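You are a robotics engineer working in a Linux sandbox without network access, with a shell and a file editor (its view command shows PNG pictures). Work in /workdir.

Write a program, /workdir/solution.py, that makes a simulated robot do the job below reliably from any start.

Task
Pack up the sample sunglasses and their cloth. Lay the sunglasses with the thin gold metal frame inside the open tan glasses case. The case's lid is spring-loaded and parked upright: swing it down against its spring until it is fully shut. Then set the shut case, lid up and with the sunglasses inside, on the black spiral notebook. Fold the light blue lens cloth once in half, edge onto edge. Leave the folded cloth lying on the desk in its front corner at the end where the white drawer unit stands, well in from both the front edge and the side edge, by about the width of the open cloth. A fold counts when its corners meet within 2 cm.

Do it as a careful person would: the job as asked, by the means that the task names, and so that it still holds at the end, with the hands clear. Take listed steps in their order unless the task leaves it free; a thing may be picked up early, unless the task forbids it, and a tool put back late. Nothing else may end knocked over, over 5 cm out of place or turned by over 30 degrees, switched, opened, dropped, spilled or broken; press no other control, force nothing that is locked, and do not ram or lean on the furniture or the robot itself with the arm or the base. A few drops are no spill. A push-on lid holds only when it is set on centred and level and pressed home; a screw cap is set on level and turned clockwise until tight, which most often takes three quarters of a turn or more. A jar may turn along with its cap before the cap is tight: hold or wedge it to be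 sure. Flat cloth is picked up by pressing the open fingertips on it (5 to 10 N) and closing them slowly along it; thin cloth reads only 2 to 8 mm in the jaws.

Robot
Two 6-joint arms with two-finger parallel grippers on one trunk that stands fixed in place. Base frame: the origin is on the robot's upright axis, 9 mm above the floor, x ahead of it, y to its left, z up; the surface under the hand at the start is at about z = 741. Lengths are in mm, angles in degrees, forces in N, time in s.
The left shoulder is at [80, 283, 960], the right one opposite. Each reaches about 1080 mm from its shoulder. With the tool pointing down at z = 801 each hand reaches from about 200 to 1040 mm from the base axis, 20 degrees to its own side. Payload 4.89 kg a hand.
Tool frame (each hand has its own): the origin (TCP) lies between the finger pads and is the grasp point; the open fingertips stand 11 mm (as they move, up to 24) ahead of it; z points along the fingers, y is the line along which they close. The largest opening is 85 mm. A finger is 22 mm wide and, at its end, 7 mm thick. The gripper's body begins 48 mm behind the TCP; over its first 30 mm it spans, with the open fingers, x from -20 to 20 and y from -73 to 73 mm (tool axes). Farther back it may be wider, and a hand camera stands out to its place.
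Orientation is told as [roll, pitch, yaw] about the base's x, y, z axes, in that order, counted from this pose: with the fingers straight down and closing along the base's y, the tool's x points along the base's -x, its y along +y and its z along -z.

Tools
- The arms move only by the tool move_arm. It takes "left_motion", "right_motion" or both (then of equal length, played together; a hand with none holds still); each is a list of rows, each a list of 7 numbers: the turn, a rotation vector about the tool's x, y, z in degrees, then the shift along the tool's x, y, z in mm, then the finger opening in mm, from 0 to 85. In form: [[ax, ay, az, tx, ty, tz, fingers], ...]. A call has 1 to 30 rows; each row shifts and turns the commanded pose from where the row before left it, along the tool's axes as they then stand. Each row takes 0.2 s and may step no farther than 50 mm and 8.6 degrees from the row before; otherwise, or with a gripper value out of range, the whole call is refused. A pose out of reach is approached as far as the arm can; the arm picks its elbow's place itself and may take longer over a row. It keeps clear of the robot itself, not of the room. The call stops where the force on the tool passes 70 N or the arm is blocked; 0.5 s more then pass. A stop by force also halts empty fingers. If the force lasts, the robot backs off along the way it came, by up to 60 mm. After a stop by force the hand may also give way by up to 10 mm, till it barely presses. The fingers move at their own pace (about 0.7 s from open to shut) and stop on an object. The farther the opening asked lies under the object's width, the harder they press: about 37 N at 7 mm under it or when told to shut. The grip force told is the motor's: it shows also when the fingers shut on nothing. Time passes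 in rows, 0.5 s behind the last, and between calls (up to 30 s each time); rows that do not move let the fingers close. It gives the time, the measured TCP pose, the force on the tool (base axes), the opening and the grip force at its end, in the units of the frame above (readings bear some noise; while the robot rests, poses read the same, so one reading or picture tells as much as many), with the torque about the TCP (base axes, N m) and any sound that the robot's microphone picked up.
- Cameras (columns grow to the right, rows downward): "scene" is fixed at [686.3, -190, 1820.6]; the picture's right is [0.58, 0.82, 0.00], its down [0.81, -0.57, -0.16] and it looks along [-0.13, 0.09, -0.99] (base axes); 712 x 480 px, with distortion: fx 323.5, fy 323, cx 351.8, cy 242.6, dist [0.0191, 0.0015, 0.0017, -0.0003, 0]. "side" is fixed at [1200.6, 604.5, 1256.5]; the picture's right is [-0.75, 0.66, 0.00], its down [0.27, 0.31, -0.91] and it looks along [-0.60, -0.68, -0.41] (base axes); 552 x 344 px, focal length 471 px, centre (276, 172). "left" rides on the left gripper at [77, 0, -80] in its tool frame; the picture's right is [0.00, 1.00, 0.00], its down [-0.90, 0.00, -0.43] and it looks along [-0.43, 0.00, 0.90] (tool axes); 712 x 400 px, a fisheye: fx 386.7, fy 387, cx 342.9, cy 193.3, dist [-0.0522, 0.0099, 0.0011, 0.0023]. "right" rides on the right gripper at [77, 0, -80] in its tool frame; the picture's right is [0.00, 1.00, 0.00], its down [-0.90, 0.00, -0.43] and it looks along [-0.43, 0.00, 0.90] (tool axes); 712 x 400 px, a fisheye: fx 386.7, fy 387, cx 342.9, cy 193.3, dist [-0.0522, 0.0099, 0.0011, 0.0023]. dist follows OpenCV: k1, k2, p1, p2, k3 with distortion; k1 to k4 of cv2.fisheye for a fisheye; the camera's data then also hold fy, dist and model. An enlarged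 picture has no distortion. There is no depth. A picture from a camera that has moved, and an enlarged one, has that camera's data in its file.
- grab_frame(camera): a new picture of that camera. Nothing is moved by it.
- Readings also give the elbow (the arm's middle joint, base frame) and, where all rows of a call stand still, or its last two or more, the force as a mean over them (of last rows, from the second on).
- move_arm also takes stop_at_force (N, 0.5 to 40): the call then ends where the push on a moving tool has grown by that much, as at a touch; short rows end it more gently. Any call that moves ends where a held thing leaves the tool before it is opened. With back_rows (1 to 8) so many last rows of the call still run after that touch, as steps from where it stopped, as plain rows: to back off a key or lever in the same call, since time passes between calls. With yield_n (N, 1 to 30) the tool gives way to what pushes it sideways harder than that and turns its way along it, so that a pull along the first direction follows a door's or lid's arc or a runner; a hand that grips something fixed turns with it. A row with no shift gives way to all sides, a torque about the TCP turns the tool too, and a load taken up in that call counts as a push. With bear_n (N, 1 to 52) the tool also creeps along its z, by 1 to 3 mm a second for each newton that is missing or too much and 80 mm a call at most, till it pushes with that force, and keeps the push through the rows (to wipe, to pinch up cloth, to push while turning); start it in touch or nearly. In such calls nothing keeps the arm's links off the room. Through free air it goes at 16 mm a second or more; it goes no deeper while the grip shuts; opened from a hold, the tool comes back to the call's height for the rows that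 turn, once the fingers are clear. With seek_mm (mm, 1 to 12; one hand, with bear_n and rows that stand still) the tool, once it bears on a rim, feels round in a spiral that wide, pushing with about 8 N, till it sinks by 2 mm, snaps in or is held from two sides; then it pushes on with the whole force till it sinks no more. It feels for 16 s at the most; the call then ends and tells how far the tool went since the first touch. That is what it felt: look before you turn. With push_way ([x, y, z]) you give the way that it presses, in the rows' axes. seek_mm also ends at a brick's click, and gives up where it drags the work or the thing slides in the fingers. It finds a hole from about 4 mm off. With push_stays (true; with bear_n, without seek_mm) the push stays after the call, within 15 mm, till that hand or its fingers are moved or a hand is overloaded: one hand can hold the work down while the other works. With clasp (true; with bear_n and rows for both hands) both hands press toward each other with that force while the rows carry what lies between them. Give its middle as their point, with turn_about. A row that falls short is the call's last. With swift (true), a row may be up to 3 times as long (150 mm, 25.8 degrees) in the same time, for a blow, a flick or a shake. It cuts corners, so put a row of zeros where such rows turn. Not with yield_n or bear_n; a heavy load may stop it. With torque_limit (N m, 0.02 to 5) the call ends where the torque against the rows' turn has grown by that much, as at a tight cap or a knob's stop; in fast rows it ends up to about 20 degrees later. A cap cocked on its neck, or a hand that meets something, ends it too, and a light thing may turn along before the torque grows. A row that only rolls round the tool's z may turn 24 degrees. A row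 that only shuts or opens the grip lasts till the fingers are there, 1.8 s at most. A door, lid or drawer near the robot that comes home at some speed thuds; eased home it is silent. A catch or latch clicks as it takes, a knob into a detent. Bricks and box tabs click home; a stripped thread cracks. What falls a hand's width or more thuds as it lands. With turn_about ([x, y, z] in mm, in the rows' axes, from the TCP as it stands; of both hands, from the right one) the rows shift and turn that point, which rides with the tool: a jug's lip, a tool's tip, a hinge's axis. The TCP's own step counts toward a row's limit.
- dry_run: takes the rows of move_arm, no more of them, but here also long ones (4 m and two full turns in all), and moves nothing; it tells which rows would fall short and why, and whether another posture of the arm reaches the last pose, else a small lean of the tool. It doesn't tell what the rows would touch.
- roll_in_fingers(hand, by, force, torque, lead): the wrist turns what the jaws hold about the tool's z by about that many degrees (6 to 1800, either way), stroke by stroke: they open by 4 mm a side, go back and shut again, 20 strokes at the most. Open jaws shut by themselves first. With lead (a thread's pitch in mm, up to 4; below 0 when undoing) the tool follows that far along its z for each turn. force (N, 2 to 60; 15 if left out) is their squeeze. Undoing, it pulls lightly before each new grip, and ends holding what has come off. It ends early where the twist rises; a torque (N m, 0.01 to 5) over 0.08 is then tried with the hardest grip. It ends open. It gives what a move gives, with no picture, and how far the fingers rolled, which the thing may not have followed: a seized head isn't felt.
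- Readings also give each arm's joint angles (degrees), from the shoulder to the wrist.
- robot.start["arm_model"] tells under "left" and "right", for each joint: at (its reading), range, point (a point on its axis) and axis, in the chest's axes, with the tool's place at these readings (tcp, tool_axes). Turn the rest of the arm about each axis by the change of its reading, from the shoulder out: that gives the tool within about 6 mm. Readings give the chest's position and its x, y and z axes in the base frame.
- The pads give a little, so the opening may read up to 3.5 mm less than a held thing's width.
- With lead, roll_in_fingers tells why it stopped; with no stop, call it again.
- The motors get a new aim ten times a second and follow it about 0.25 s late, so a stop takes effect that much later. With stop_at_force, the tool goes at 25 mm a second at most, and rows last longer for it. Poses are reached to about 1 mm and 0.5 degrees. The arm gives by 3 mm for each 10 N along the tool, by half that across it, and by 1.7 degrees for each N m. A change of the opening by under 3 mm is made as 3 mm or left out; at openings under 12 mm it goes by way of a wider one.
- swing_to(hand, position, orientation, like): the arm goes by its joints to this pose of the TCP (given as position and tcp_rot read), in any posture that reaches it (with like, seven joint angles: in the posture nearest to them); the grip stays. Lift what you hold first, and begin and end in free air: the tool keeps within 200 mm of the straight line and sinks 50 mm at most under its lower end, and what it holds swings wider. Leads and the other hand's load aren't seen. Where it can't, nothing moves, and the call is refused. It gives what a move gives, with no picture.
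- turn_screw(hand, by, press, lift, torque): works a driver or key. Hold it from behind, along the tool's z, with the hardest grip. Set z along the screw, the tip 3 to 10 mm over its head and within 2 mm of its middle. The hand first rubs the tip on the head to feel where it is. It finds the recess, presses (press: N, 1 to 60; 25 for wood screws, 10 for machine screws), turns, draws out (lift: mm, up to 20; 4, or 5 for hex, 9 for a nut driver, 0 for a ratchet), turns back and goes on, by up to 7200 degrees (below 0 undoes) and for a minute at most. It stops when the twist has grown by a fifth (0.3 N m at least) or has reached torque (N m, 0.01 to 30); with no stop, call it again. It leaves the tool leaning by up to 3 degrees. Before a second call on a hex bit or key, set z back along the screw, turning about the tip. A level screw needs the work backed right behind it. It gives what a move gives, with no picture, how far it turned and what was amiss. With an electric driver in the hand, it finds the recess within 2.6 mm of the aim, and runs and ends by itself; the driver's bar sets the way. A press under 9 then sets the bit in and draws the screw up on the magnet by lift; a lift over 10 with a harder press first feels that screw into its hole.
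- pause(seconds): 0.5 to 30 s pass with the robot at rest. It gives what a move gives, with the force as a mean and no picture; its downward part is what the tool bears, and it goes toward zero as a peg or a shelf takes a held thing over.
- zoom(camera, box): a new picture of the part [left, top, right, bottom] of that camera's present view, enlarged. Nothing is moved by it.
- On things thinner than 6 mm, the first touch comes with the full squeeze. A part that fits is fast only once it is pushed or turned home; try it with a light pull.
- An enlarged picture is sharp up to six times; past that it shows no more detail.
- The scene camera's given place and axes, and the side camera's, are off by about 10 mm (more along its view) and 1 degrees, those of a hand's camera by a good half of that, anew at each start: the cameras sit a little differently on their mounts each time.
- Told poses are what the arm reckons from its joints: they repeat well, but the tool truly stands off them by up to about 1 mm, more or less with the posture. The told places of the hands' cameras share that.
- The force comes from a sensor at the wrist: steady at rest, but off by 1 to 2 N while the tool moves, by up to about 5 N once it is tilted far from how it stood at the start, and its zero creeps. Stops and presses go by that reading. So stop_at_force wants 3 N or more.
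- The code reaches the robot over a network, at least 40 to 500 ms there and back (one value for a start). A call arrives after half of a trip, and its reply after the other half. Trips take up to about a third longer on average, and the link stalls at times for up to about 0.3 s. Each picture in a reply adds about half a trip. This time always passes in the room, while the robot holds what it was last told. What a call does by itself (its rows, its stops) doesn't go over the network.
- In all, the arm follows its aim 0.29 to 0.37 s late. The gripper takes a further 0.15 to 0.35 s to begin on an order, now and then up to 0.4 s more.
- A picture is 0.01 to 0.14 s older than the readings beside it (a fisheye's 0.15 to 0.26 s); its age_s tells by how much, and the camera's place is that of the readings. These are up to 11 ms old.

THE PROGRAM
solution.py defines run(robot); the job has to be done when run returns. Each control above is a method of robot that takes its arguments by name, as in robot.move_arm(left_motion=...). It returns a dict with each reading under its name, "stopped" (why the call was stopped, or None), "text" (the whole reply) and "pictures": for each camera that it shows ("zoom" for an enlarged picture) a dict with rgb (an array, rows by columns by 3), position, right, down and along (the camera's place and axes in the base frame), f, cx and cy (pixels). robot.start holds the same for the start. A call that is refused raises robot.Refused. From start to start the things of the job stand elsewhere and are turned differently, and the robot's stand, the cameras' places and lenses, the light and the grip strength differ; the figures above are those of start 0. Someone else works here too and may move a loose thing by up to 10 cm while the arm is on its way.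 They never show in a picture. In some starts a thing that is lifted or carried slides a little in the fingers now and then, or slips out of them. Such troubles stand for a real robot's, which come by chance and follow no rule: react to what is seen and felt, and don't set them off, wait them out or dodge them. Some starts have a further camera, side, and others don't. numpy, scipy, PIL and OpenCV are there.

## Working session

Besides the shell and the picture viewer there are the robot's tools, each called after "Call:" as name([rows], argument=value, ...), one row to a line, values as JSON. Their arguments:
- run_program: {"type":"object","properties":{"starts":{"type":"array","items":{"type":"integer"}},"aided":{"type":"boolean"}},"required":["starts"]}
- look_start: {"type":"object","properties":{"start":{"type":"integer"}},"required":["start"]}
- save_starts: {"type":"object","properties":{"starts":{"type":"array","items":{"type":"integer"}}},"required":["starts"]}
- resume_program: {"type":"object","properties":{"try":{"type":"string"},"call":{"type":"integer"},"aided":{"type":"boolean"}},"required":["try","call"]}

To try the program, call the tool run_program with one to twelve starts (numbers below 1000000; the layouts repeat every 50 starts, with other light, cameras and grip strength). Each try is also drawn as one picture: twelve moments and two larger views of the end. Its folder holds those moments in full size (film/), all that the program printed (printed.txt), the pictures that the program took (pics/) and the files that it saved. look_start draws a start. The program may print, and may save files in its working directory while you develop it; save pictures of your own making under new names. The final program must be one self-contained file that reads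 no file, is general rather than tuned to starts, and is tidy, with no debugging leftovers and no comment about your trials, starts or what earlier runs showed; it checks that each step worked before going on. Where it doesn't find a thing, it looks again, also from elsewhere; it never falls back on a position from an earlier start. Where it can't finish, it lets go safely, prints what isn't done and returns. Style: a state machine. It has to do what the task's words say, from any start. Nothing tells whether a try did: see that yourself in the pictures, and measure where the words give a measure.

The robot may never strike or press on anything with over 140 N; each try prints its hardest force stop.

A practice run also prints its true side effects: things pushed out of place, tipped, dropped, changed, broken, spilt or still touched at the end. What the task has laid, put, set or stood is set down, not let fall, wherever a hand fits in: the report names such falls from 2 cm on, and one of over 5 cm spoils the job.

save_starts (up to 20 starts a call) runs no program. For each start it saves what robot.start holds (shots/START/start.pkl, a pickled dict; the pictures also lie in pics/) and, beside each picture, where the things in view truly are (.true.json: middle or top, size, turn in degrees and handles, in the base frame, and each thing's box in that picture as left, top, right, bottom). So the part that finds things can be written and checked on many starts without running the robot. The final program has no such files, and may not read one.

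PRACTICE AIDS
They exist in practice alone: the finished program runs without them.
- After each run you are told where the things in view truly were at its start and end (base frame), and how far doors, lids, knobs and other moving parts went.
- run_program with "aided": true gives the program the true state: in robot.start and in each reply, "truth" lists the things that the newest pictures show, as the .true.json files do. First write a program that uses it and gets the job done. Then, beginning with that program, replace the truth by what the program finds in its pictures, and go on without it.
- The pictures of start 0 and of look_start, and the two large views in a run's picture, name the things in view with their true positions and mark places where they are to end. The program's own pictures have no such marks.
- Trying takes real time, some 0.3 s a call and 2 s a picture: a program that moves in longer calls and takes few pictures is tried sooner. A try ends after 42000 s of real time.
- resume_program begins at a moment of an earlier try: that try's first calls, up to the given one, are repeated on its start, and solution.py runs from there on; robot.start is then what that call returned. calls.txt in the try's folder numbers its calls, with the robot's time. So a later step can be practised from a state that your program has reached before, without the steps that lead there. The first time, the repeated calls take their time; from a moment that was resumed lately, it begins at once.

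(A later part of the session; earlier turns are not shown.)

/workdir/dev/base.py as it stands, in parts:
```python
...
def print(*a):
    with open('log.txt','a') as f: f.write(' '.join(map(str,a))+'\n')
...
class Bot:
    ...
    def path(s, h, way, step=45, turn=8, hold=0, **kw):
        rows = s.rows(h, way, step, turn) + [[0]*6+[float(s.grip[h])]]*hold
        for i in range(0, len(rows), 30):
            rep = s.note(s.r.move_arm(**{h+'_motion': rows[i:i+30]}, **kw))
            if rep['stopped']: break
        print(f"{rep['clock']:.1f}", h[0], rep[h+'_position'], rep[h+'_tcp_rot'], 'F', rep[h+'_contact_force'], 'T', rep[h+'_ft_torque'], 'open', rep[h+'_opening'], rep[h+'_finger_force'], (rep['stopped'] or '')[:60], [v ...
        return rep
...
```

View /workdir/dev/m924.png

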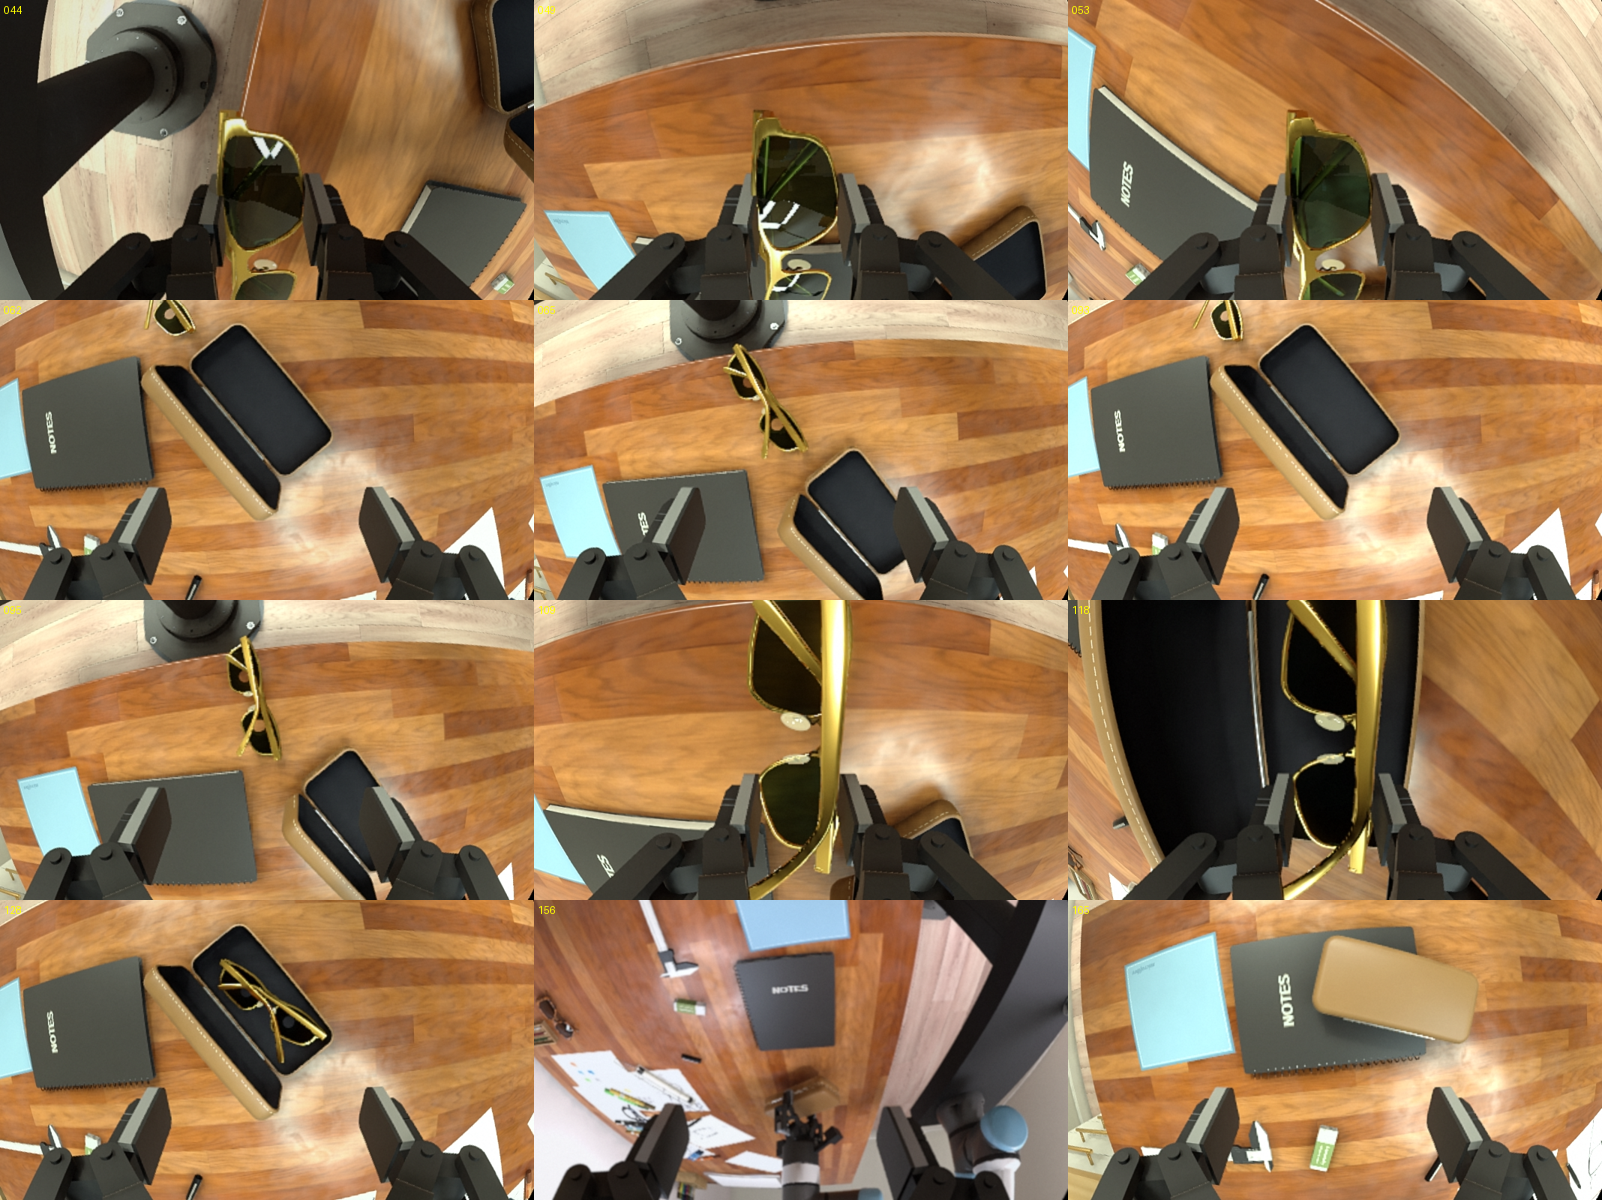

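Call:
run_program(starts=[40,41,42,43,44,45,46,47,48,49])

```text
start 40: the program ran to its end; ended at 203 s after 105 calls; force stops 0; side effects: none; picture: runs/061_start40/film.png
truly, at the start (base frame, mm): gold sunglasses middle [478.0, 363.0, 762.0], turned 77.0 degrees; tan case top [579.0, 300.0, 748.0], turned -114.0 degrees; tan case lid middle [635.0, 275.0, 804.0], turned to 100.0 degrees (shut 0.0, open 100.0); tan glasses case middle [579.0, 300.0, 756.0], turned -114.0 degrees; notebook middle [513.0, 7.0, 752.0], turned 55.0 degrees; lens cloth middle [468.0, -192.0, 746.0], its own corners [[395.0, -116.0, 746.0], [391.0, -265.0, 746.0], [541.0, -269.0, 746.0], [545.0, -119.0, 746.0]], 100% lying open; desk right corner top [468.0, -197.0, 746.0], turned -96.0 degrees; gold sunglasses inner arm middle [464.0, 353.0, 753.0], turned to -0.0 degrees (shut 0.0, open 86.0); gold sunglasses outer arm middle [467.0, 378.0, 748.0], turned to 1.2 degrees (shut 0.0, open 86.0); caliper slide middle [670.0, -148.0, 749.0], slid to 0.0 (shut 0.0, open 150.0); caliper middle [661.0, -215.0, 748.0], turned -96.0 degrees; eraser middle [684.0, -42.0, 752.0], turned -26.0 degrees; black felt pen cap middle [753.0, 100.0, 752.0], turned -126.0 degrees
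truly, at the end (base frame, mm): gold sunglasses middle [511.0, 2.0, 777.0], turned -22.0 degrees; tan case top [513.0, 9.0, 761.0], turned 146.0 degrees; tan case lid middle [513.0, 9.0, 796.0], turned to -0.0 degrees (shut 0.0, open 100.0); tan glasses case middle [513.0, 9.0, 769.0], turned 146.0 degrees; notebook middle [513.0, 7.0, 752.0], turned 55.0 degrees; lens cloth middle [463.0, -193.0, 747.0], its own corners [[501.0, -122.0, 746.0], [499.0, -265.0, 746.0], [499.0, -269.0, 746.0], [501.0, -119.0, 746.0]], 53% lying open; desk right corner top [468.0, -197.0, 746.0], turned -96.0 degrees; caliper middle [661.0, -215.0, 748.0], turned -96.0 degrees; caliper slide middle [670.0, -148.0, 749.0], slid to 0.0 (shut 0.0, open 150.0)
truly, parts that move: tan case lid turns from 0 (shut) to 100 (open) degrees: 100 at the start, -0 to 100 on the way, -0 at the end; gold sunglasses inner arm turns from 0 (shut) to 86 (open) degrees: -0 at the start, -0 to -0 on the way, -0 at the end; gold sunglasses outer arm turns from 0 (shut) to 86 (open) degrees: 1.2 at the start, 1.2 to 1.5 on the way, 1.3 at the end; caliper slide slides from 0 (shut) to 150 (open) mm: 0 at the start, 0 to 0 on the way, 0 at the end; ruler roller turns from 0 (shut) to 360 (open) degrees: 0.1 at the start, 0.1 to 0.1 on the way, 0.1 at the end

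start 41: the program ran to its end; ended at 253 s after 134 calls; force stops 0; side effects: none; picture: runs/061_start41/film.png
truly, at the start (base frame, mm): gold sunglasses middle [434.0, 191.0, 765.0], turned 92.0 degrees; tan case top [557.0, 211.0, 751.0], turned -109.0 degrees; tan case lid middle [615.0, 191.0, 807.0], turned to 100.0 degrees (shut 0.0, open 100.0); tan glasses case middle [557.0, 211.0, 760.0], turned -109.0 degrees; notebook middle [472.0, -3.0, 755.0], turned -4.0 degrees; lens cloth middle [488.0, -204.0, 749.0], its own corners [[413.0, -129.0, 749.0], [413.0, -279.0, 749.0], [563.0, -279.0, 749.0], [563.0, -129.0, 749.0]], 100% lying open; desk right corner top [488.0, -209.0, 749.0], turned -94.0 degrees; caliper slide middle [689.0, -155.0, 752.0], slid to 0.0 (shut 0.0, open 150.0); caliper middle [681.0, -222.0, 751.0], turned -94.0 degrees; eraser middle [700.0, -49.0, 755.0], turned -24.0 degrees; black felt pen middle [935.0, 430.0, 754.0], turned -53.0 degrees; gold sunglasses outer arm middle [420.0, 203.0, 751.0], turned to 1.2 degrees (shut 0.0, open 86.0); sunglasses sketch middle [929.0, 532.0, 749.0], its own corners [[758.0, 576.0, 749.0], [843.0, 378.0, 749.0], [1100.0, 488.0, 749.0], [1015.0, 687.0, 749.0]], 100% lying open; gold sunglasses inner arm middle [423.0, 178.0, 756.0], turned to -0.0 degrees (shut 0.0, open 86.0); ruler roller middle [892.0, 190.0, 758.0], turned to 0.1 degrees (shut 0.0, open 360.0); rolling ruler middle [911.0, 199.0, 759.0], turned -65.0 degrees
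truly, at the end (base frame, mm): gold sunglasses middle [478.0, -5.0, 769.0], turned -92.0 degrees; tan case top [474.0, -5.0, 764.0], turned -94.0 degrees; tan case lid middle [474.0, -5.0, 799.0], turned to -0.0 degrees (shut 0.0, open 100.0); tan glasses case middle [474.0, -5.0, 773.0], turned -94.0 degrees; notebook middle [472.0, -3.0, 755.0], turned -4.0 degrees; lens cloth middle [479.0, -205.0, 750.0], its own corners [[511.0, -132.0, 761.0], [516.0, -276.0, 749.0], [516.0, -279.0, 749.0], [514.0, -129.0, 749.0]], 53% lying open; desk right corner top [488.0, -209.0, 749.0], turned -94.0 degrees; caliper middle [681.0, -222.0, 751.0], turned -94.0 degrees; caliper slide middle [689.0, -155.0, 752.0], slid to 0.0 (shut 0.0, open 150.0)
truly, parts that move: tan case lid turns from 0 (shut) to 100 (open) degrees: 100 at the start, -0 to 100 on the way, -0 at the end; caliper slide slides from 0 (shut) to 150 (open) mm: 0 at the start, 0 to 0 on the way, 0 at the end; gold sunglasses outer arm turns from 0 (shut) to 86 (open) degrees: 1.2 at the start, 1.2 to 12.5 on the way, 4.9 at the end; gold sunglasses inner arm turns from 0 (shut) to 86 (open) degrees: -0 at the start, -0 to 2.9 on the way, -0 at the end; ruler roller turns from 0 (shut) to 360 (open) degrees: 0.1 at the start, 0.1 to 0.1 on the way, 0.1 at the end

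start 42: the program ran to its end; ended at 262 s after 155 calls; force stops 0; side effects: none; picture: runs/061_start42/film.png
truly, at the start (base frame, mm): gold sunglasses middle [325.0, 292.0, 768.0], turned -69.0 degrees; tan case top [480.0, 296.0, 754.0], turned -130.0 degrees; tan case lid middle [527.0, 257.0, 810.0], turned to 100.0 degrees (shut 0.0, open 100.0); tan glasses case middle [480.0, 296.0, 762.0], turned -130.0 degrees; notebook middle [454.0, 13.0, 758.0], turned 91.0 degrees; lens cloth middle [513.0, -195.0, 752.0], its own corners [[429.0, -130.0, 752.0], [448.0, -279.0, 752.0], [597.0, -259.0, 752.0], [577.0, -110.0, 752.0]], 100% lying open; desk right corner top [513.0, -200.0, 752.0], turned -86.0 degrees; caliper slide middle [705.0, -119.0, 755.0], slid to 0.0 (shut 0.0, open 150.0); eraser middle [702.0, -12.0, 758.0], turned -16.0 degrees; caliper middle [707.0, -186.0, 754.0], turned -86.0 degrees; gold sunglasses inner arm middle [331.0, 308.0, 759.0], turned to -0.0 degrees (shut 0.0, open 86.0); gold sunglasses outer arm middle [342.0, 285.0, 754.0], turned to 1.2 degrees (shut 0.0, open 86.0); black felt pen cap middle [748.0, 139.0, 758.0], turned -117.0 degrees
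truly, at the end (base frame, mm): gold sunglasses middle [447.0, 8.0, 783.0], turned -4.0 degrees; tan case top [451.0, 14.0, 767.0], turned -179.0 degrees; tan case lid middle [451.0, 14.0, 802.0], turned to -0.0 degrees (shut 0.0, open 100.0); tan glasses case middle [451.0, 14.0, 775.0], turned -179.0 degrees; notebook middle [454.0, 13.0, 758.0], turned 91.0 degrees; lens cloth middle [508.0, -195.0, 753.0], its own corners [[532.0, -119.0, 752.0], [555.0, -260.0, 752.0], [556.0, -264.0, 752.0], [532.0, -116.0, 752.0]], 53% lying open; desk right corner top [513.0, -200.0, 752.0], turned -86.0 degrees; caliper middle [707.0, -186.0, 754.0], turned -86.0 degrees
truly, parts that move: tan case lid turns from 0 (shut) to 100 (open) degrees: 100 at the start, -0 to 100 on the way, -0 at the end; caliper slide slides from 0 (shut) to 150 (open) mm: 0 at the start, 0 to 0 on the way, 0 at the end; gold sunglasses inner arm turns from 0 (shut) to 86 (open) degrees: -0 at the start, -0 to -0 on the way, -0 at the end; gold sunglasses outer arm turns from 0 (shut) to 86 (open) degrees: 1.2 at the start, 1.2 to 1.6 on the way, 1.3 at the end; ruler roller turns from 0 (shut) to 360 (open) degrees: 0.1 at the start, 0.1 to 0.1 on the way, 0.1 at the end

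start 43: the program ran to its end; ended at 204 s after 108 calls; force stops 0; side effects: none; picture: runs/061_start43/film.png
truly, at the start (base frame, mm): gold sunglasses middle [313.0, 315.0, 766.0], turned -70.0 degrees; tan case top [538.0, 271.0, 752.0], turned -121.0 degrees; tan case lid middle [590.0, 239.0, 808.0], turned to 100.0 degrees (shut 0.0, open 100.0); tan glasses case middle [538.0, 271.0, 761.0], turned -121.0 degrees; notebook middle [489.0, 48.0, 756.0], turned 77.0 degrees; lens cloth middle [496.0, -160.0, 750.0], its own corners [[411.0, -95.0, 750.0], [431.0, -244.0, 750.0], [580.0, -224.0, 750.0], [560.0, -76.0, 750.0]], 100% lying open; desk right corner top [496.0, -165.0, 750.0], turned -86.0 degrees; caliper slide middle [688.0, -84.0, 753.0], slid to 0.0 (shut 0.0, open 150.0); caliper middle [689.0, -152.0, 752.0], turned -86.0 degrees; eraser middle [685.0, 22.0, 756.0], turned -16.0 degrees; gold sunglasses inner arm middle [319.0, 331.0, 757.0], turned to -0.0 degrees (shut 0.0, open 86.0); black felt pen cap middle [731.0, 173.0, 756.0], turned -117.0 degrees; gold sunglasses outer arm middle [330.0, 308.0, 752.0], turned to 1.2 degrees (shut 0.0, open 86.0)
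truly, at the end (base frame, mm): gold sunglasses middle [489.0, 49.0, 781.0], turned 169.0 degrees; tan case top [488.0, 49.0, 765.0], turned 167.0 degrees; tan case lid middle [488.0, 49.0, 800.0], turned to -0.0 degrees (shut 0.0, open 100.0); tan glasses case middle [488.0, 49.0, 774.0], turned 167.0 degrees; notebook middle [489.0, 48.0, 756.0], turned 77.0 degrees; lens cloth middle [488.0, -162.0, 751.0], its own corners [[514.0, -86.0, 750.0], [534.0, -228.0, 750.0], [535.0, -231.0, 750.0], [513.0, -83.0, 750.0]], 53% lying open; desk right corner top [496.0, -165.0, 750.0], turned -86.0 degrees
truly, parts that move: tan case lid turns from 0 (shut) to 100 (open) degrees: 100 at the start, -0 to 100 on the way, -0 at the end; caliper slide slides from 0 (shut) to 150 (open) mm: 0 at the start, 0 to 0 on the way, 0 at the end; gold sunglasses inner arm turns from 0 (shut) to 86 (open) degrees: -0 at the start, -0 to -0 on the way, -0 at the end; gold sunglasses outer arm turns from 0 (shut) to 86 (open) degrees: 1.2 at the start, 1.2 to 1.6 on the way, 1.3 at the end; ruler roller turns from 0 (shut) to 360 (open) degrees: 0.1 at the start, 0.1 to 0.1 on the way, 0.1 at the end

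start 44: the program ran to its end; ended at 219 s after 109 calls; force stops 0; side effects: none; picture: runs/061_start44/film.png
truly, at the start (base frame, mm): gold sunglasses middle [369.0, 334.0, 758.0], turned -74.0 degrees; tan case top [586.0, 240.0, 744.0], turned -122.0 degrees; tan case lid middle [638.0, 207.0, 800.0], turned to 100.0 degrees (shut 0.0, open 100.0); tan glasses case middle [586.0, 240.0, 753.0], turned -122.0 degrees; notebook middle [566.0, -27.0, 748.0], turned 10.0 degrees; lens cloth middle [512.0, -237.0, 742.0], its own corners [[433.0, -167.0, 742.0], [441.0, -316.0, 742.0], [591.0, -308.0, 742.0], [583.0, -158.0, 742.0]], 100% lying open; desk right corner top [512.0, -242.0, 742.0], turned -91.0 degrees; caliper slide middle [710.0, -177.0, 745.0], slid to 0.0 (shut 0.0, open 150.0); eraser middle [715.0, -70.0, 748.0], turned -21.0 degrees; caliper middle [706.0, -244.0, 744.0], turned -91.0 degrees; gold sunglasses inner arm middle [377.0, 350.0, 749.0], turned to -0.0 degrees (shut 0.0, open 86.0); gold sunglasses outer arm middle [386.0, 326.0, 744.0], turned to 1.2 degrees (shut 0.0, open 86.0); black felt pen middle [923.0, 420.0, 747.0], turned -49.0 degrees; black felt pen cap middle [773.0, 77.0, 748.0], turned -121.0 degrees; sunglasses sketch middle [911.0, 523.0, 742.0], its own corners [[738.0, 557.0, 742.0], [834.0, 364.0, 742.0], [1085.0, 489.0, 742.0], [988.0, 682.0, 742.0]], 100% lying open; ruler roller middle [894.0, 179.0, 751.0], turned to 0.1 degrees (shut 0.0, open 360.0)
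truly, at the end (base frame, mm): gold sunglasses middle [571.0, -26.0, 773.0], turned 102.0 degrees; tan case top [570.0, -29.0, 757.0], turned -81.0 degrees; tan case lid middle [570.0, -29.0, 792.0], turned to -0.0 degrees (shut 0.0, open 100.0); tan glasses case middle [570.0, -29.0, 766.0], turned -81.0 degrees; notebook middle [566.0, -27.0, 748.0], turned 10.0 degrees; lens cloth middle [504.0, -240.0, 744.0], its own corners [[535.0, -165.0, 742.0], [547.0, -307.0, 742.0], [544.0, -313.0, 742.0], [535.0, -163.0, 742.0]], 52% lying open; desk right corner top [512.0, -242.0, 742.0], turned -91.0 degrees; caliper middle [706.0, -244.0, 744.0], turned -91.0 degrees; caliper slide middle [710.0, -177.0, 745.0], slid to 0.0 (shut 0.0, open 150.0)
truly, parts that move: tan case lid turns from 0 (shut) to 100 (open) degrees: 100 at the start, -0 to 100 on the way, -0 at the end; caliper slide slides from 0 (shut) to 150 (open) mm: 0 at the start, 0 to 0 on the way, 0 at the end; gold sunglasses inner arm turns from 0 (shut) to 86 (open) degrees: -0 at the start, -0 to -0 on the way, -0 at the end; gold sunglasses outer arm turns from 0 (shut) to 86 (open) degrees: 1.2 at the start, 1.2 to 1.6 on the way, 1.2 at the end; ruler roller turns from 0 (shut) to 360 (open) degrees: 0.1 at the start, 0.1 to 0.1 on the way, 0.1 at the end

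start 45: the program ran to its end; ended at 215 s after 106 calls; force stops 0; side effects: none; picture: runs/061_start45/film.png
truly, at the start (base frame, mm): gold sunglasses middle [355.0, 399.0, 771.0], turned 4.0 degrees; tan case top [460.0, 275.0, 757.0], turned -157.0 degrees; tan case lid middle [484.0, 219.0, 813.0], turned to 100.0 degrees (shut 0.0, open 100.0); tan glasses case middle [460.0, 275.0, 766.0], turned -157.0 degrees; notebook middle [464.0, 46.0, 761.0], turned 92.0 degrees; lens cloth middle [458.0, -184.0, 755.0], its own corners [[373.0, -120.0, 755.0], [393.0, -269.0, 755.0], [542.0, -249.0, 755.0], [522.0, -100.0, 755.0]], 100% lying open; desk right corner top [458.0, -189.0, 755.0], turned -86.0 degrees; eraser middle [646.0, -2.0, 761.0], turned -16.0 degrees; caliper slide middle [650.0, -108.0, 758.0], slid to 0.0 (shut 0.0, open 150.0); caliper middle [651.0, -176.0, 757.0], turned -86.0 degrees; black felt pen cap middle [692.0, 150.0, 761.0], turned -116.0 degrees; black felt pen middle [814.0, 504.0, 760.0], turned -45.0 degrees; ruler roller middle [804.0, 262.0, 764.0], turned to 0.1 degrees (shut 0.0, open 360.0); rolling ruler middle [822.0, 273.0, 765.0], turned -57.0 degrees; sunglasses sketch middle [794.0, 605.0, 755.0], its own corners [[619.0, 626.0, 755.0], [730.0, 441.0, 755.0], [970.0, 585.0, 755.0], [858.0, 770.0, 755.0]], 100% lying open; sports frame study sheet middle [873.0, 319.0, 755.0], its own corners [[723.0, 412.0, 756.0], [745.0, 197.0, 755.0], [1023.0, 225.0, 755.0], [1001.0, 440.0, 755.0]], 100% lying open
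truly, at the end (base frame, mm): gold sunglasses middle [461.0, 44.0, 786.0], turned 1.0 degrees; tan case top [462.0, 47.0, 770.0], turned -178.0 degrees; tan case lid middle [462.0, 47.0, 805.0], turned to -0.0 degrees (shut 0.0, open 100.0); tan glasses case middle [462.0, 47.0, 779.0], turned -178.0 degrees; notebook middle [464.0, 46.0, 761.0], turned 92.0 degrees; lens cloth middle [455.0, -186.0, 757.0], its own corners [[479.0, -109.0, 755.0], [502.0, -250.0, 755.0], [502.0, -254.0, 755.0], [479.0, -106.0, 755.0]], 53% lying open; desk right corner top [458.0, -189.0, 755.0], turned -86.0 degrees; caliper middle [651.0, -176.0, 757.0], turned -86.0 degrees; black felt pen cap middle [692.0, 150.0, 761.0], turned -116.0 degrees; gold sunglasses outer arm middle [473.0, 58.0, 773.0], turned to 1.3 degrees (shut 0.0, open 86.0); gold sunglasses inner arm middle [448.0, 55.0, 778.0], turned to -0.0 degrees (shut 0.0, open 86.0)
truly, parts that move: tan case lid turns from 0 (shut) to 100 (open) degrees: 100 at the start, -0 to 100 on the way, -0 at the end; caliper slide slides from 0 (shut) to 150 (open) mm: 0 at the start, 0 to 0 on the way, 0 at the end; ruler roller turns from 0 (shut) to 360 (open) degrees: 0.1 at the start, 0.1 to 0.1 on the way, 0.1 at the end; gold sunglasses outer arm turns from 0 (shut) to 86 (open) degrees: 1.2 at the start, 1.2 to 1.6 on the way, 1.3 at the end; gold sunglasses inner arm turns from 0 (shut) to 86 (open) degrees: -0 at the start, -0 to -0 on the way, -0 at the end

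start 46: the program ran to its end; ended at 235 s after 130 calls; force stops 0; side effects: none; picture: runs/061_start46/film.png
truly, at the start (base frame, mm): gold sunglasses middle [352.0, 418.0, 760.0], turned 69.0 degrees; tan case top [507.0, 288.0, 746.0], turned -132.0 degrees; tan case lid middle [552.0, 247.0, 802.0], turned to 100.0 degrees (shut 0.0, open 100.0); tan glasses case middle [507.0, 288.0, 755.0], turned -132.0 degrees; notebook middle [485.0, 52.0, 750.0], turned 78.0 degrees; lens cloth middle [476.0, -144.0, 744.0], its own corners [[393.0, -78.0, 744.0], [410.0, -227.0, 744.0], [559.0, -210.0, 744.0], [542.0, -60.0, 744.0]], 100% lying open; desk right corner top [476.0, -149.0, 744.0], turned -87.0 degrees; caliper slide middle [669.0, -71.0, 747.0], slid to 0.0 (shut 0.0, open 150.0); caliper middle [670.0, -139.0, 746.0], turned -87.0 degrees; eraser middle [668.0, 35.0, 750.0], turned -17.0 degrees; ruler roller middle [832.0, 295.0, 753.0], turned to 0.1 degrees (shut 0.0, open 360.0); black felt pen cap middle [717.0, 185.0, 750.0], turned -118.0 degrees; rolling ruler middle [850.0, 306.0, 754.0], turned -58.0 degrees; black felt pen middle [847.0, 537.0, 749.0], turned -46.0 degrees; gold sunglasses inner arm middle [337.0, 410.0, 751.0], turned to -0.0 degrees (shut 0.0, open 86.0); gold sunglasses outer arm middle [343.0, 434.0, 746.0], turned to 1.2 degrees (shut 0.0, open 86.0)
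truly, at the end (base frame, mm): gold sunglasses middle [484.0, 50.0, 775.0], turned -11.0 degrees; tan case top [483.0, 54.0, 759.0], turned 168.0 degrees; tan case lid middle [483.0, 54.0, 794.0], turned to -0.0 degrees (shut 0.0, open 100.0); tan glasses case middle [483.0, 54.0, 768.0], turned 168.0 degrees; notebook middle [485.0, 52.0, 750.0], turned 78.0 degrees; lens cloth middle [469.0, -145.0, 746.0], its own corners [[497.0, -70.0, 744.0], [512.0, -211.0, 744.0], [513.0, -215.0, 744.0], [496.0, -66.0, 744.0]], 52% lying open; desk right corner top [476.0, -149.0, 744.0], turned -87.0 degrees; gold sunglasses inner arm middle [474.0, 64.0, 767.0], turned to -0.0 degrees (shut 0.0, open 86.0); black felt pen cap middle [717.0, 185.0, 750.0], turned -118.0 degrees; gold sunglasses outer arm middle [499.0, 61.0, 762.0], turned to 1.3 degrees (shut 0.0, open 86.0)
truly, parts that move: tan case lid turns from 0 (shut) to 100 (open) degrees: 100 at the start, -0 to 100 on the way, -0 at the end; caliper slide slides from 0 (shut) to 150 (open) mm: 0 at the start, 0 to 0 on the way, 0 at the end; ruler roller turns from 0 (shut) to 360 (open) degrees: 0.1 at the start, 0.1 to 0.1 on the way, 0.1 at the end; gold sunglasses inner arm turns from 0 (shut) to 86 (open) degrees: -0 at the start, -0 to -0 on the way, -0 at the end; gold sunglasses outer arm turns from 0 (shut) to 86 (open) degrees: 1.2 at the start, 1.2 to 1.5 on the way, 1.3 at the end

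start 47: the program ran to its end; ended at 201 s after 107 calls; force stops 0; side effects: none; picture: runs/061_start47/film.png
truly, at the start (base frame, mm): gold sunglasses middle [386.0, 418.0, 764.0], turned 163.0 degrees; tan case top [508.0, 277.0, 750.0], turned -129.0 degrees; tan case lid middle [556.0, 239.0, 806.0], turned to 100.0 degrees (shut 0.0, open 100.0); tan glasses case middle [508.0, 277.0, 759.0], turned -129.0 degrees; notebook middle [455.0, 39.0, 754.0], turned 6.0 degrees; lens cloth middle [507.0, -156.0, 748.0], its own corners [[420.0, -96.0, 748.0], [447.0, -243.0, 748.0], [594.0, -216.0, 748.0], [567.0, -69.0, 748.0]], 100% lying open; desk right corner top [508.0, -161.0, 748.0], turned -84.0 degrees; gold sunglasses inner arm middle [395.0, 403.0, 755.0], turned to -0.0 degrees (shut 0.0, open 86.0); ruler roller middle [832.0, 306.0, 757.0], turned to 0.1 degrees (shut 0.0, open 360.0); rolling ruler middle [849.0, 318.0, 758.0], turned -54.0 degrees; black felt pen middle [830.0, 549.0, 753.0], turned -42.0 degrees; gold sunglasses outer arm middle [371.0, 409.0, 750.0], turned to 1.2 degrees (shut 0.0, open 86.0); black felt pen cap middle [725.0, 189.0, 754.0], turned -114.0 degrees; caliper slide middle [695.0, -71.0, 751.0], slid to 0.0 (shut 0.0, open 150.0); eraser middle [687.0, 35.0, 754.0], turned -14.0 degrees; caliper middle [700.0, -138.0, 750.0], turned -84.0 degrees
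truly, at the end (base frame, mm): gold sunglasses middle [457.0, 39.0, 779.0], turned -81.0 degrees; tan case top [456.0, 35.0, 763.0], turned -84.0 degrees; tan case lid middle [456.0, 35.0, 798.0], turned to -0.0 degrees (shut 0.0, open 100.0); tan glasses case middle [456.0, 35.0, 772.0], turned -84.0 degrees; notebook middle [455.0, 39.0, 754.0], turned 6.0 degrees; lens cloth middle [500.0, -157.0, 750.0], its own corners [[524.0, -80.0, 748.0], [547.0, -222.0, 748.0], [548.0, -225.0, 748.0], [522.0, -77.0, 748.0]], 52% lying open; desk right corner top [508.0, -161.0, 748.0], turned -84.0 degrees; black felt pen cap middle [725.0, 189.0, 754.0], turned -114.0 degrees
truly, parts that move: tan case lid turns from 0 (shut) to 100 (open) degrees: 100 at the start, -0 to 100 on the way, -0 at the end; gold sunglasses inner arm turns from 0 (shut) to 86 (open) degrees: -0 at the start, -0 to 0.1 on the way, -0 at the end; ruler roller turns from 0 (shut) to 360 (open) degrees: 0.1 at the start, 0.1 to 0.1 on the way, 0.1 at the end; gold sunglasses outer arm turns from 0 (shut) to 86 (open) degrees: 1.2 at the start, 1.2 to 1.5 on the way, 1.3 at the end; caliper slide slides from 0 (shut) to 150 (open) mm: 0 at the start, 0 to 0 on the way, 0 at the end

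start 48: the program ran to its end; ended at 195 s after 109 calls; force stops 0; side effects: none; picture: runs/061_start48/film.png
truly, at the start (base frame, mm): gold sunglasses middle [404.0, 508.0, 775.0], turned 95.0 degrees; tan case top [504.0, 319.0, 761.0], turned -127.0 degrees; tan case lid middle [553.0, 283.0, 817.0], turned to 100.0 degrees (shut 0.0, open 100.0); tan glasses case middle [504.0, 319.0, 770.0], turned -127.0 degrees; notebook middle [437.0, 55.0, 765.0], turned 76.0 degrees; lens cloth middle [442.0, -140.0, 759.0], its own corners [[361.0, -70.0, 759.0], [372.0, -220.0, 759.0], [522.0, -209.0, 759.0], [511.0, -60.0, 759.0]], 100% lying open; desk right corner top [442.0, -145.0, 759.0], turned -90.0 degrees; gold sunglasses inner arm middle [393.0, 495.0, 766.0], turned to -0.0 degrees (shut 0.0, open 86.0); gold sunglasses outer arm middle [389.0, 519.0, 761.0], turned to 1.2 degrees (shut 0.0, open 86.0); caliper slide middle [638.0, -76.0, 762.0], slid to 0.0 (shut 0.0, open 150.0); eraser middle [642.0, 30.0, 765.0], turned -20.0 degrees; caliper middle [636.0, -144.0, 761.0], turned -90.0 degrees; black felt pen cap middle [697.0, 178.0, 765.0], turned -120.0 degrees
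truly, at the end (base frame, mm): gold sunglasses middle [433.0, 51.0, 790.0], turned 169.0 degrees; tan case top [435.0, 58.0, 774.0], turned 166.0 degrees; tan case lid middle [435.0, 58.0, 809.0], turned to -0.0 degrees (shut 0.0, open 100.0); tan glasses case middle [435.0, 58.0, 783.0], turned 166.0 degrees; notebook middle [437.0, 55.0, 765.0], turned 76.0 degrees; lens cloth middle [438.0, -141.0, 760.0], its own corners [[468.0, -66.0, 759.0], [479.0, -209.0, 759.0], [480.0, -213.0, 759.0], [468.0, -63.0, 759.0]], 52% lying open; desk right corner top [442.0, -145.0, 759.0], turned -90.0 degrees; black felt pen cap middle [697.0, 178.0, 765.0], turned -120.0 degrees; caliper middle [636.0, -144.0, 761.0], turned -90.0 degrees
truly, parts that move: tan case lid turns from 0 (shut) to 100 (open) degrees: 100 at the start, -0 to 100 on the way, -0 at the end; gold sunglasses inner arm turns from 0 (shut) to 86 (open) degrees: -0 at the start, -0 to 0.1 on the way, -0 at the end; gold sunglasses outer arm turns from 0 (shut) to 86 (open) degrees: 1.2 at the start, 1.2 to 1.6 on the way, 1.3 at the end; caliper slide slides from 0 (shut) to 150 (open) mm: 0 at the start, 0 to 0 on the way, 0 at the end; ruler roller turns from 0 (shut) to 360 (open) degrees: 0.1 at the start, 0.1 to 0.1 on the way, 0.1 at the end

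start 49: the program ran to its end; ended at 231 s after 112 calls; force stops 0; side effects: none; picture: runs/061_start49/film.png
truly, at the start (base frame, mm): gold sunglasses middle [427.0, 486.0, 770.0], turned 168.0 degrees; tan case top [460.0, 343.0, 757.0], turned -148.0 degrees; tan case lid middle [493.0, 291.0, 812.0], turned to 100.0 degrees (shut 0.0, open 100.0); tan glasses case middle [460.0, 343.0, 765.0], turned -148.0 degrees; notebook middle [434.0, 84.0, 761.0], turned -3.0 degrees; lens cloth middle [503.0, -139.0, 754.0], its own corners [[417.0, -78.0, 754.0], [441.0, -226.0, 754.0], [589.0, -201.0, 755.0], [565.0, -53.0, 754.0]], 100% lying open; desk right corner top [504.0, -144.0, 754.0], turned -85.0 degrees; gold sunglasses inner arm middle [437.0, 472.0, 762.0], turned to -0.0 degrees (shut 0.0, open 86.0); gold sunglasses outer arm middle [412.0, 475.0, 757.0], turned to 1.2 degrees (shut 0.0, open 86.0); caliper slide middle [693.0, -57.0, 757.0], slid to 0.0 (shut 0.0, open 150.0); caliper middle [697.0, -125.0, 757.0], turned -85.0 degrees; eraser middle [686.0, 49.0, 760.0], turned -15.0 degrees; black felt pen cap middle [727.0, 201.0, 761.0], turned -115.0 degrees; ruler roller middle [837.0, 317.0, 763.0], turned to 0.1 degrees (shut 0.0, open 360.0); rolling ruler middle [854.0, 328.0, 764.0], turned -55.0 degrees; black felt pen middle [839.0, 560.0, 760.0], turned -43.0 degrees
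truly, at the end (base frame, mm): gold sunglasses middle [442.0, 82.0, 786.0], turned -88.0 degrees; tan case top [436.0, 80.0, 770.0], turned -93.0 degrees; tan case lid middle [436.0, 80.0, 804.0], turned to -0.0 degrees (shut 0.0, open 100.0); tan glasses case middle [436.0, 80.0, 778.0], turned -93.0 degrees; notebook middle [434.0, 84.0, 761.0], turned -3.0 degrees; lens cloth middle [497.0, -141.0, 756.0], its own corners [[520.0, -63.0, 755.0], [545.0, -207.0, 763.0], [546.0, -208.0, 755.0], [518.0, -60.0, 754.0]], 52% lying open; desk right corner top [504.0, -144.0, 754.0], turned -85.0 degrees; black felt pen cap middle [727.0, 201.0, 761.0], turned -115.0 degrees
truly, parts that move: tan case lid turns from 0 (shut) to 100 (open) degrees: 100 at the start, -0 to 100 on the way, -0 at the end; gold sunglasses inner arm turns from 0 (shut) to 86 (open) degrees: -0 at the start, -0 to 0.1 on the way, -0 at the end; gold sunglasses outer arm turns from 0 (shut) to 86 (open) degrees: 1.2 at the start, 1.2 to 1.6 on the way, 1.2 at the end; caliper slide slides from 0 (shut) to 150 (open) mm: 0 at the start, 0 to 0 on the way, 0 at the end; ruler roller turns from 0 (shut) to 360 (open) degrees: 0.1 at the start, 0.1 to 0.1 on the way, 0.1 at the end
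```

```bash
cd /workdir && python3 - <<'E'
import numpy as np
D={40:([511,2],[513,9],[513,7],[463,-193],[468,-197],[[501,-122,746],[499,-265,746],[499,-269,746],[501,-119,746]]),
41:([478,-5],[474,-5],[472,-3],[479,-205],[488,-209],[[511,-132,761],[516,-276,749],[516,-279,749],[514,-129,749]]),
42:([447,8],[451,14],[454,13],[508,-195],[513,-200],[[532,-119,752],[555,-260,752],[556,-264,752],[532,-116,752]]),
43:([489,49],[488,49],[489,48],[488,-162],[496,-165],[[514,-86,750],[534,-228,750],[535,-231,750],[513,-83,750]]),
44:([571,-26],[570,-29],[566,-27],[504,-240],[512,-242],[[535,-165,742],[547,-307,742],[544,-313,742],[535,-163,742]]),
45:([461,44],[462,47],[464,46],[455,-186],[458,-189],[[479,-109,755],[502,-250,755],[502,-254,755],[479,-106,755]]),
46:([484,50],[483,54],[485,52],[469,-145],[476,-149],[[497,-70,744],[512,-211,744],[513,-215,744],[496,-66,744]]),
47:([457,39],[456,35],[455,39],[500,-157],[508,-161],[[524,-80,748],[547,-222,748],[548,-225,748],[522,-77,748]]),
48:([433,51],[435,58],[437,55],[438,-141],[442,-145],[[468,-66,759],[479,-209,759],[480,-213,759],[468,-63,759]]),
49:([442,82],[436,80],[434,84],[497,-141],[504,-144],[[520,-63,755],[545,-207,763],[546,-208,755],[518,-60,754]])}
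n=lambda a,b:round(float(np.linalg.norm(np.subtract(a,b))),1)
for s,(g,c,nb,cl,goal,k) in D.items():
    print(s,'glasses-case',n(g,c),'case-notebook',n(c,nb),'cloth-goal',n(cl,goal),'corners',n(k[0],k[3]),n(k[1],k[2]))
E
for d in runs/06[01]_start*; do echo "$d printed:[$(cat $d/printed.txt)] pauses: $(grep pause $d/calls.txt | tr '\n' ';')"; done
python3 - <<'E'
from PIL import Image, ImageDraw
import glob,os
for s in (41,42,46):
    fs=[f for f in sorted(glob.glob(f'/workdir/runs/061_start{s}/pics/*.png')) if int(os.path.basename(f)[:3])>=19]
    cols=6; rows=-(-len(fs)//cols)
    W=Image.new('RGB',(300*cols,169*rows))
    for i,f in enumerate(fs):
        im=Image.open(f).convert('RGB').resize((300,169)); ImageDraw.Draw(im).text((4,4),os.path.basename(f)[:-4],fill=(255,255,0))
        W.paste(im,(300*(i%cols),169*(i//cols)))
    W.save(f'/workdir/dev/final_{s}.png')
W=Image.new('RGB',(450*4,281*3))
for i,s in enumerate(range(40,50)):
    im=Image.open(f'/workdir/runs/061_start{s}/film.png').convert('RGB').crop((0,600,640,1000)).resize((450,281)); ImageDraw.Draw(im).text((4,4),str(s),fill=(255,255,0))
    W.paste(im,(450*(i%4),281*(i//4)))
W.save('/workdir/dev/final_ends.png')
E
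```

```text
40 glasses-case 7.3 case-notebook 2.0 cloth-goal 6.4 corners 3.0 4.0
41 glasses-case 4.0 case-notebook 2.8 cloth-goal 9.8 corners 12.7 3.0
42 glasses-case 7.2 case-notebook 3.2 cloth-goal 7.1 corners 3.0 4.1
43 glasses-case 1.0 case-notebook 1.4 cloth-goal 8.5 corners 3.2 3.2
44 glasses-case 3.2 case-notebook 4.5 cloth-goal 8.2 corners 2.0 6.7
45 glasses-case 3.2 case-notebook 2.2 cloth-goal 4.2 corners 3.0 4.0
46 glasses-case 4.1 case-notebook 2.8 cloth-goal 8.1 corners 4.1 4.1
47 glasses-case 4.1 case-notebook 4.1 cloth-goal 8.9 corners 3.6 3.2
48 glasses-case 7.3 case-notebook 3.6 cloth-goal 5.7 corners 3.0 4.1
49 glasses-case 6.3 case-notebook 4.5 cloth-goal 7.6 corners 3.7 8.1
runs/060_start903 printed:[] pauses: 
runs/060_start911 printed:[] pauses: 
runs/060_start921 printed:[] pauses: 
runs/060_start923 printed:[] pauses: 
runs/060_start924 printed:[] pauses: 46 68.8 s pause;69 108.7 s pause;132 212.5 s pause;
runs/060_start927 printed:[] pauses: 
runs/060_start930 printed:[] pauses: 
runs/060_start934 printed:[] pauses: 
runs/060_start936 printed:[] pauses: 
runs/060_start939 printed:[] pauses: 
runs/060_start950 printed:[] pauses: 
runs/061_start40 printed:[] pauses: 
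runs/061_start41 printed:[] pauses: 36 67.4 s pause;
runs/061_start42 printed:[] pauses: 75 132.9 s pause;98 163.9 s pause;
runs/061_start43 printed:[] pauses: 
runs/061_start44 printed:[] pauses: 
runs/061_start45 printed:[] pauses: 
runs/061_start46 printed:[] pauses: 73 133.1 s pause;
runs/061_start47 printed:[] pauses: 
runs/061_start48 printed:[] pauses: 
runs/061_start49 printed:[] pauses: 
```

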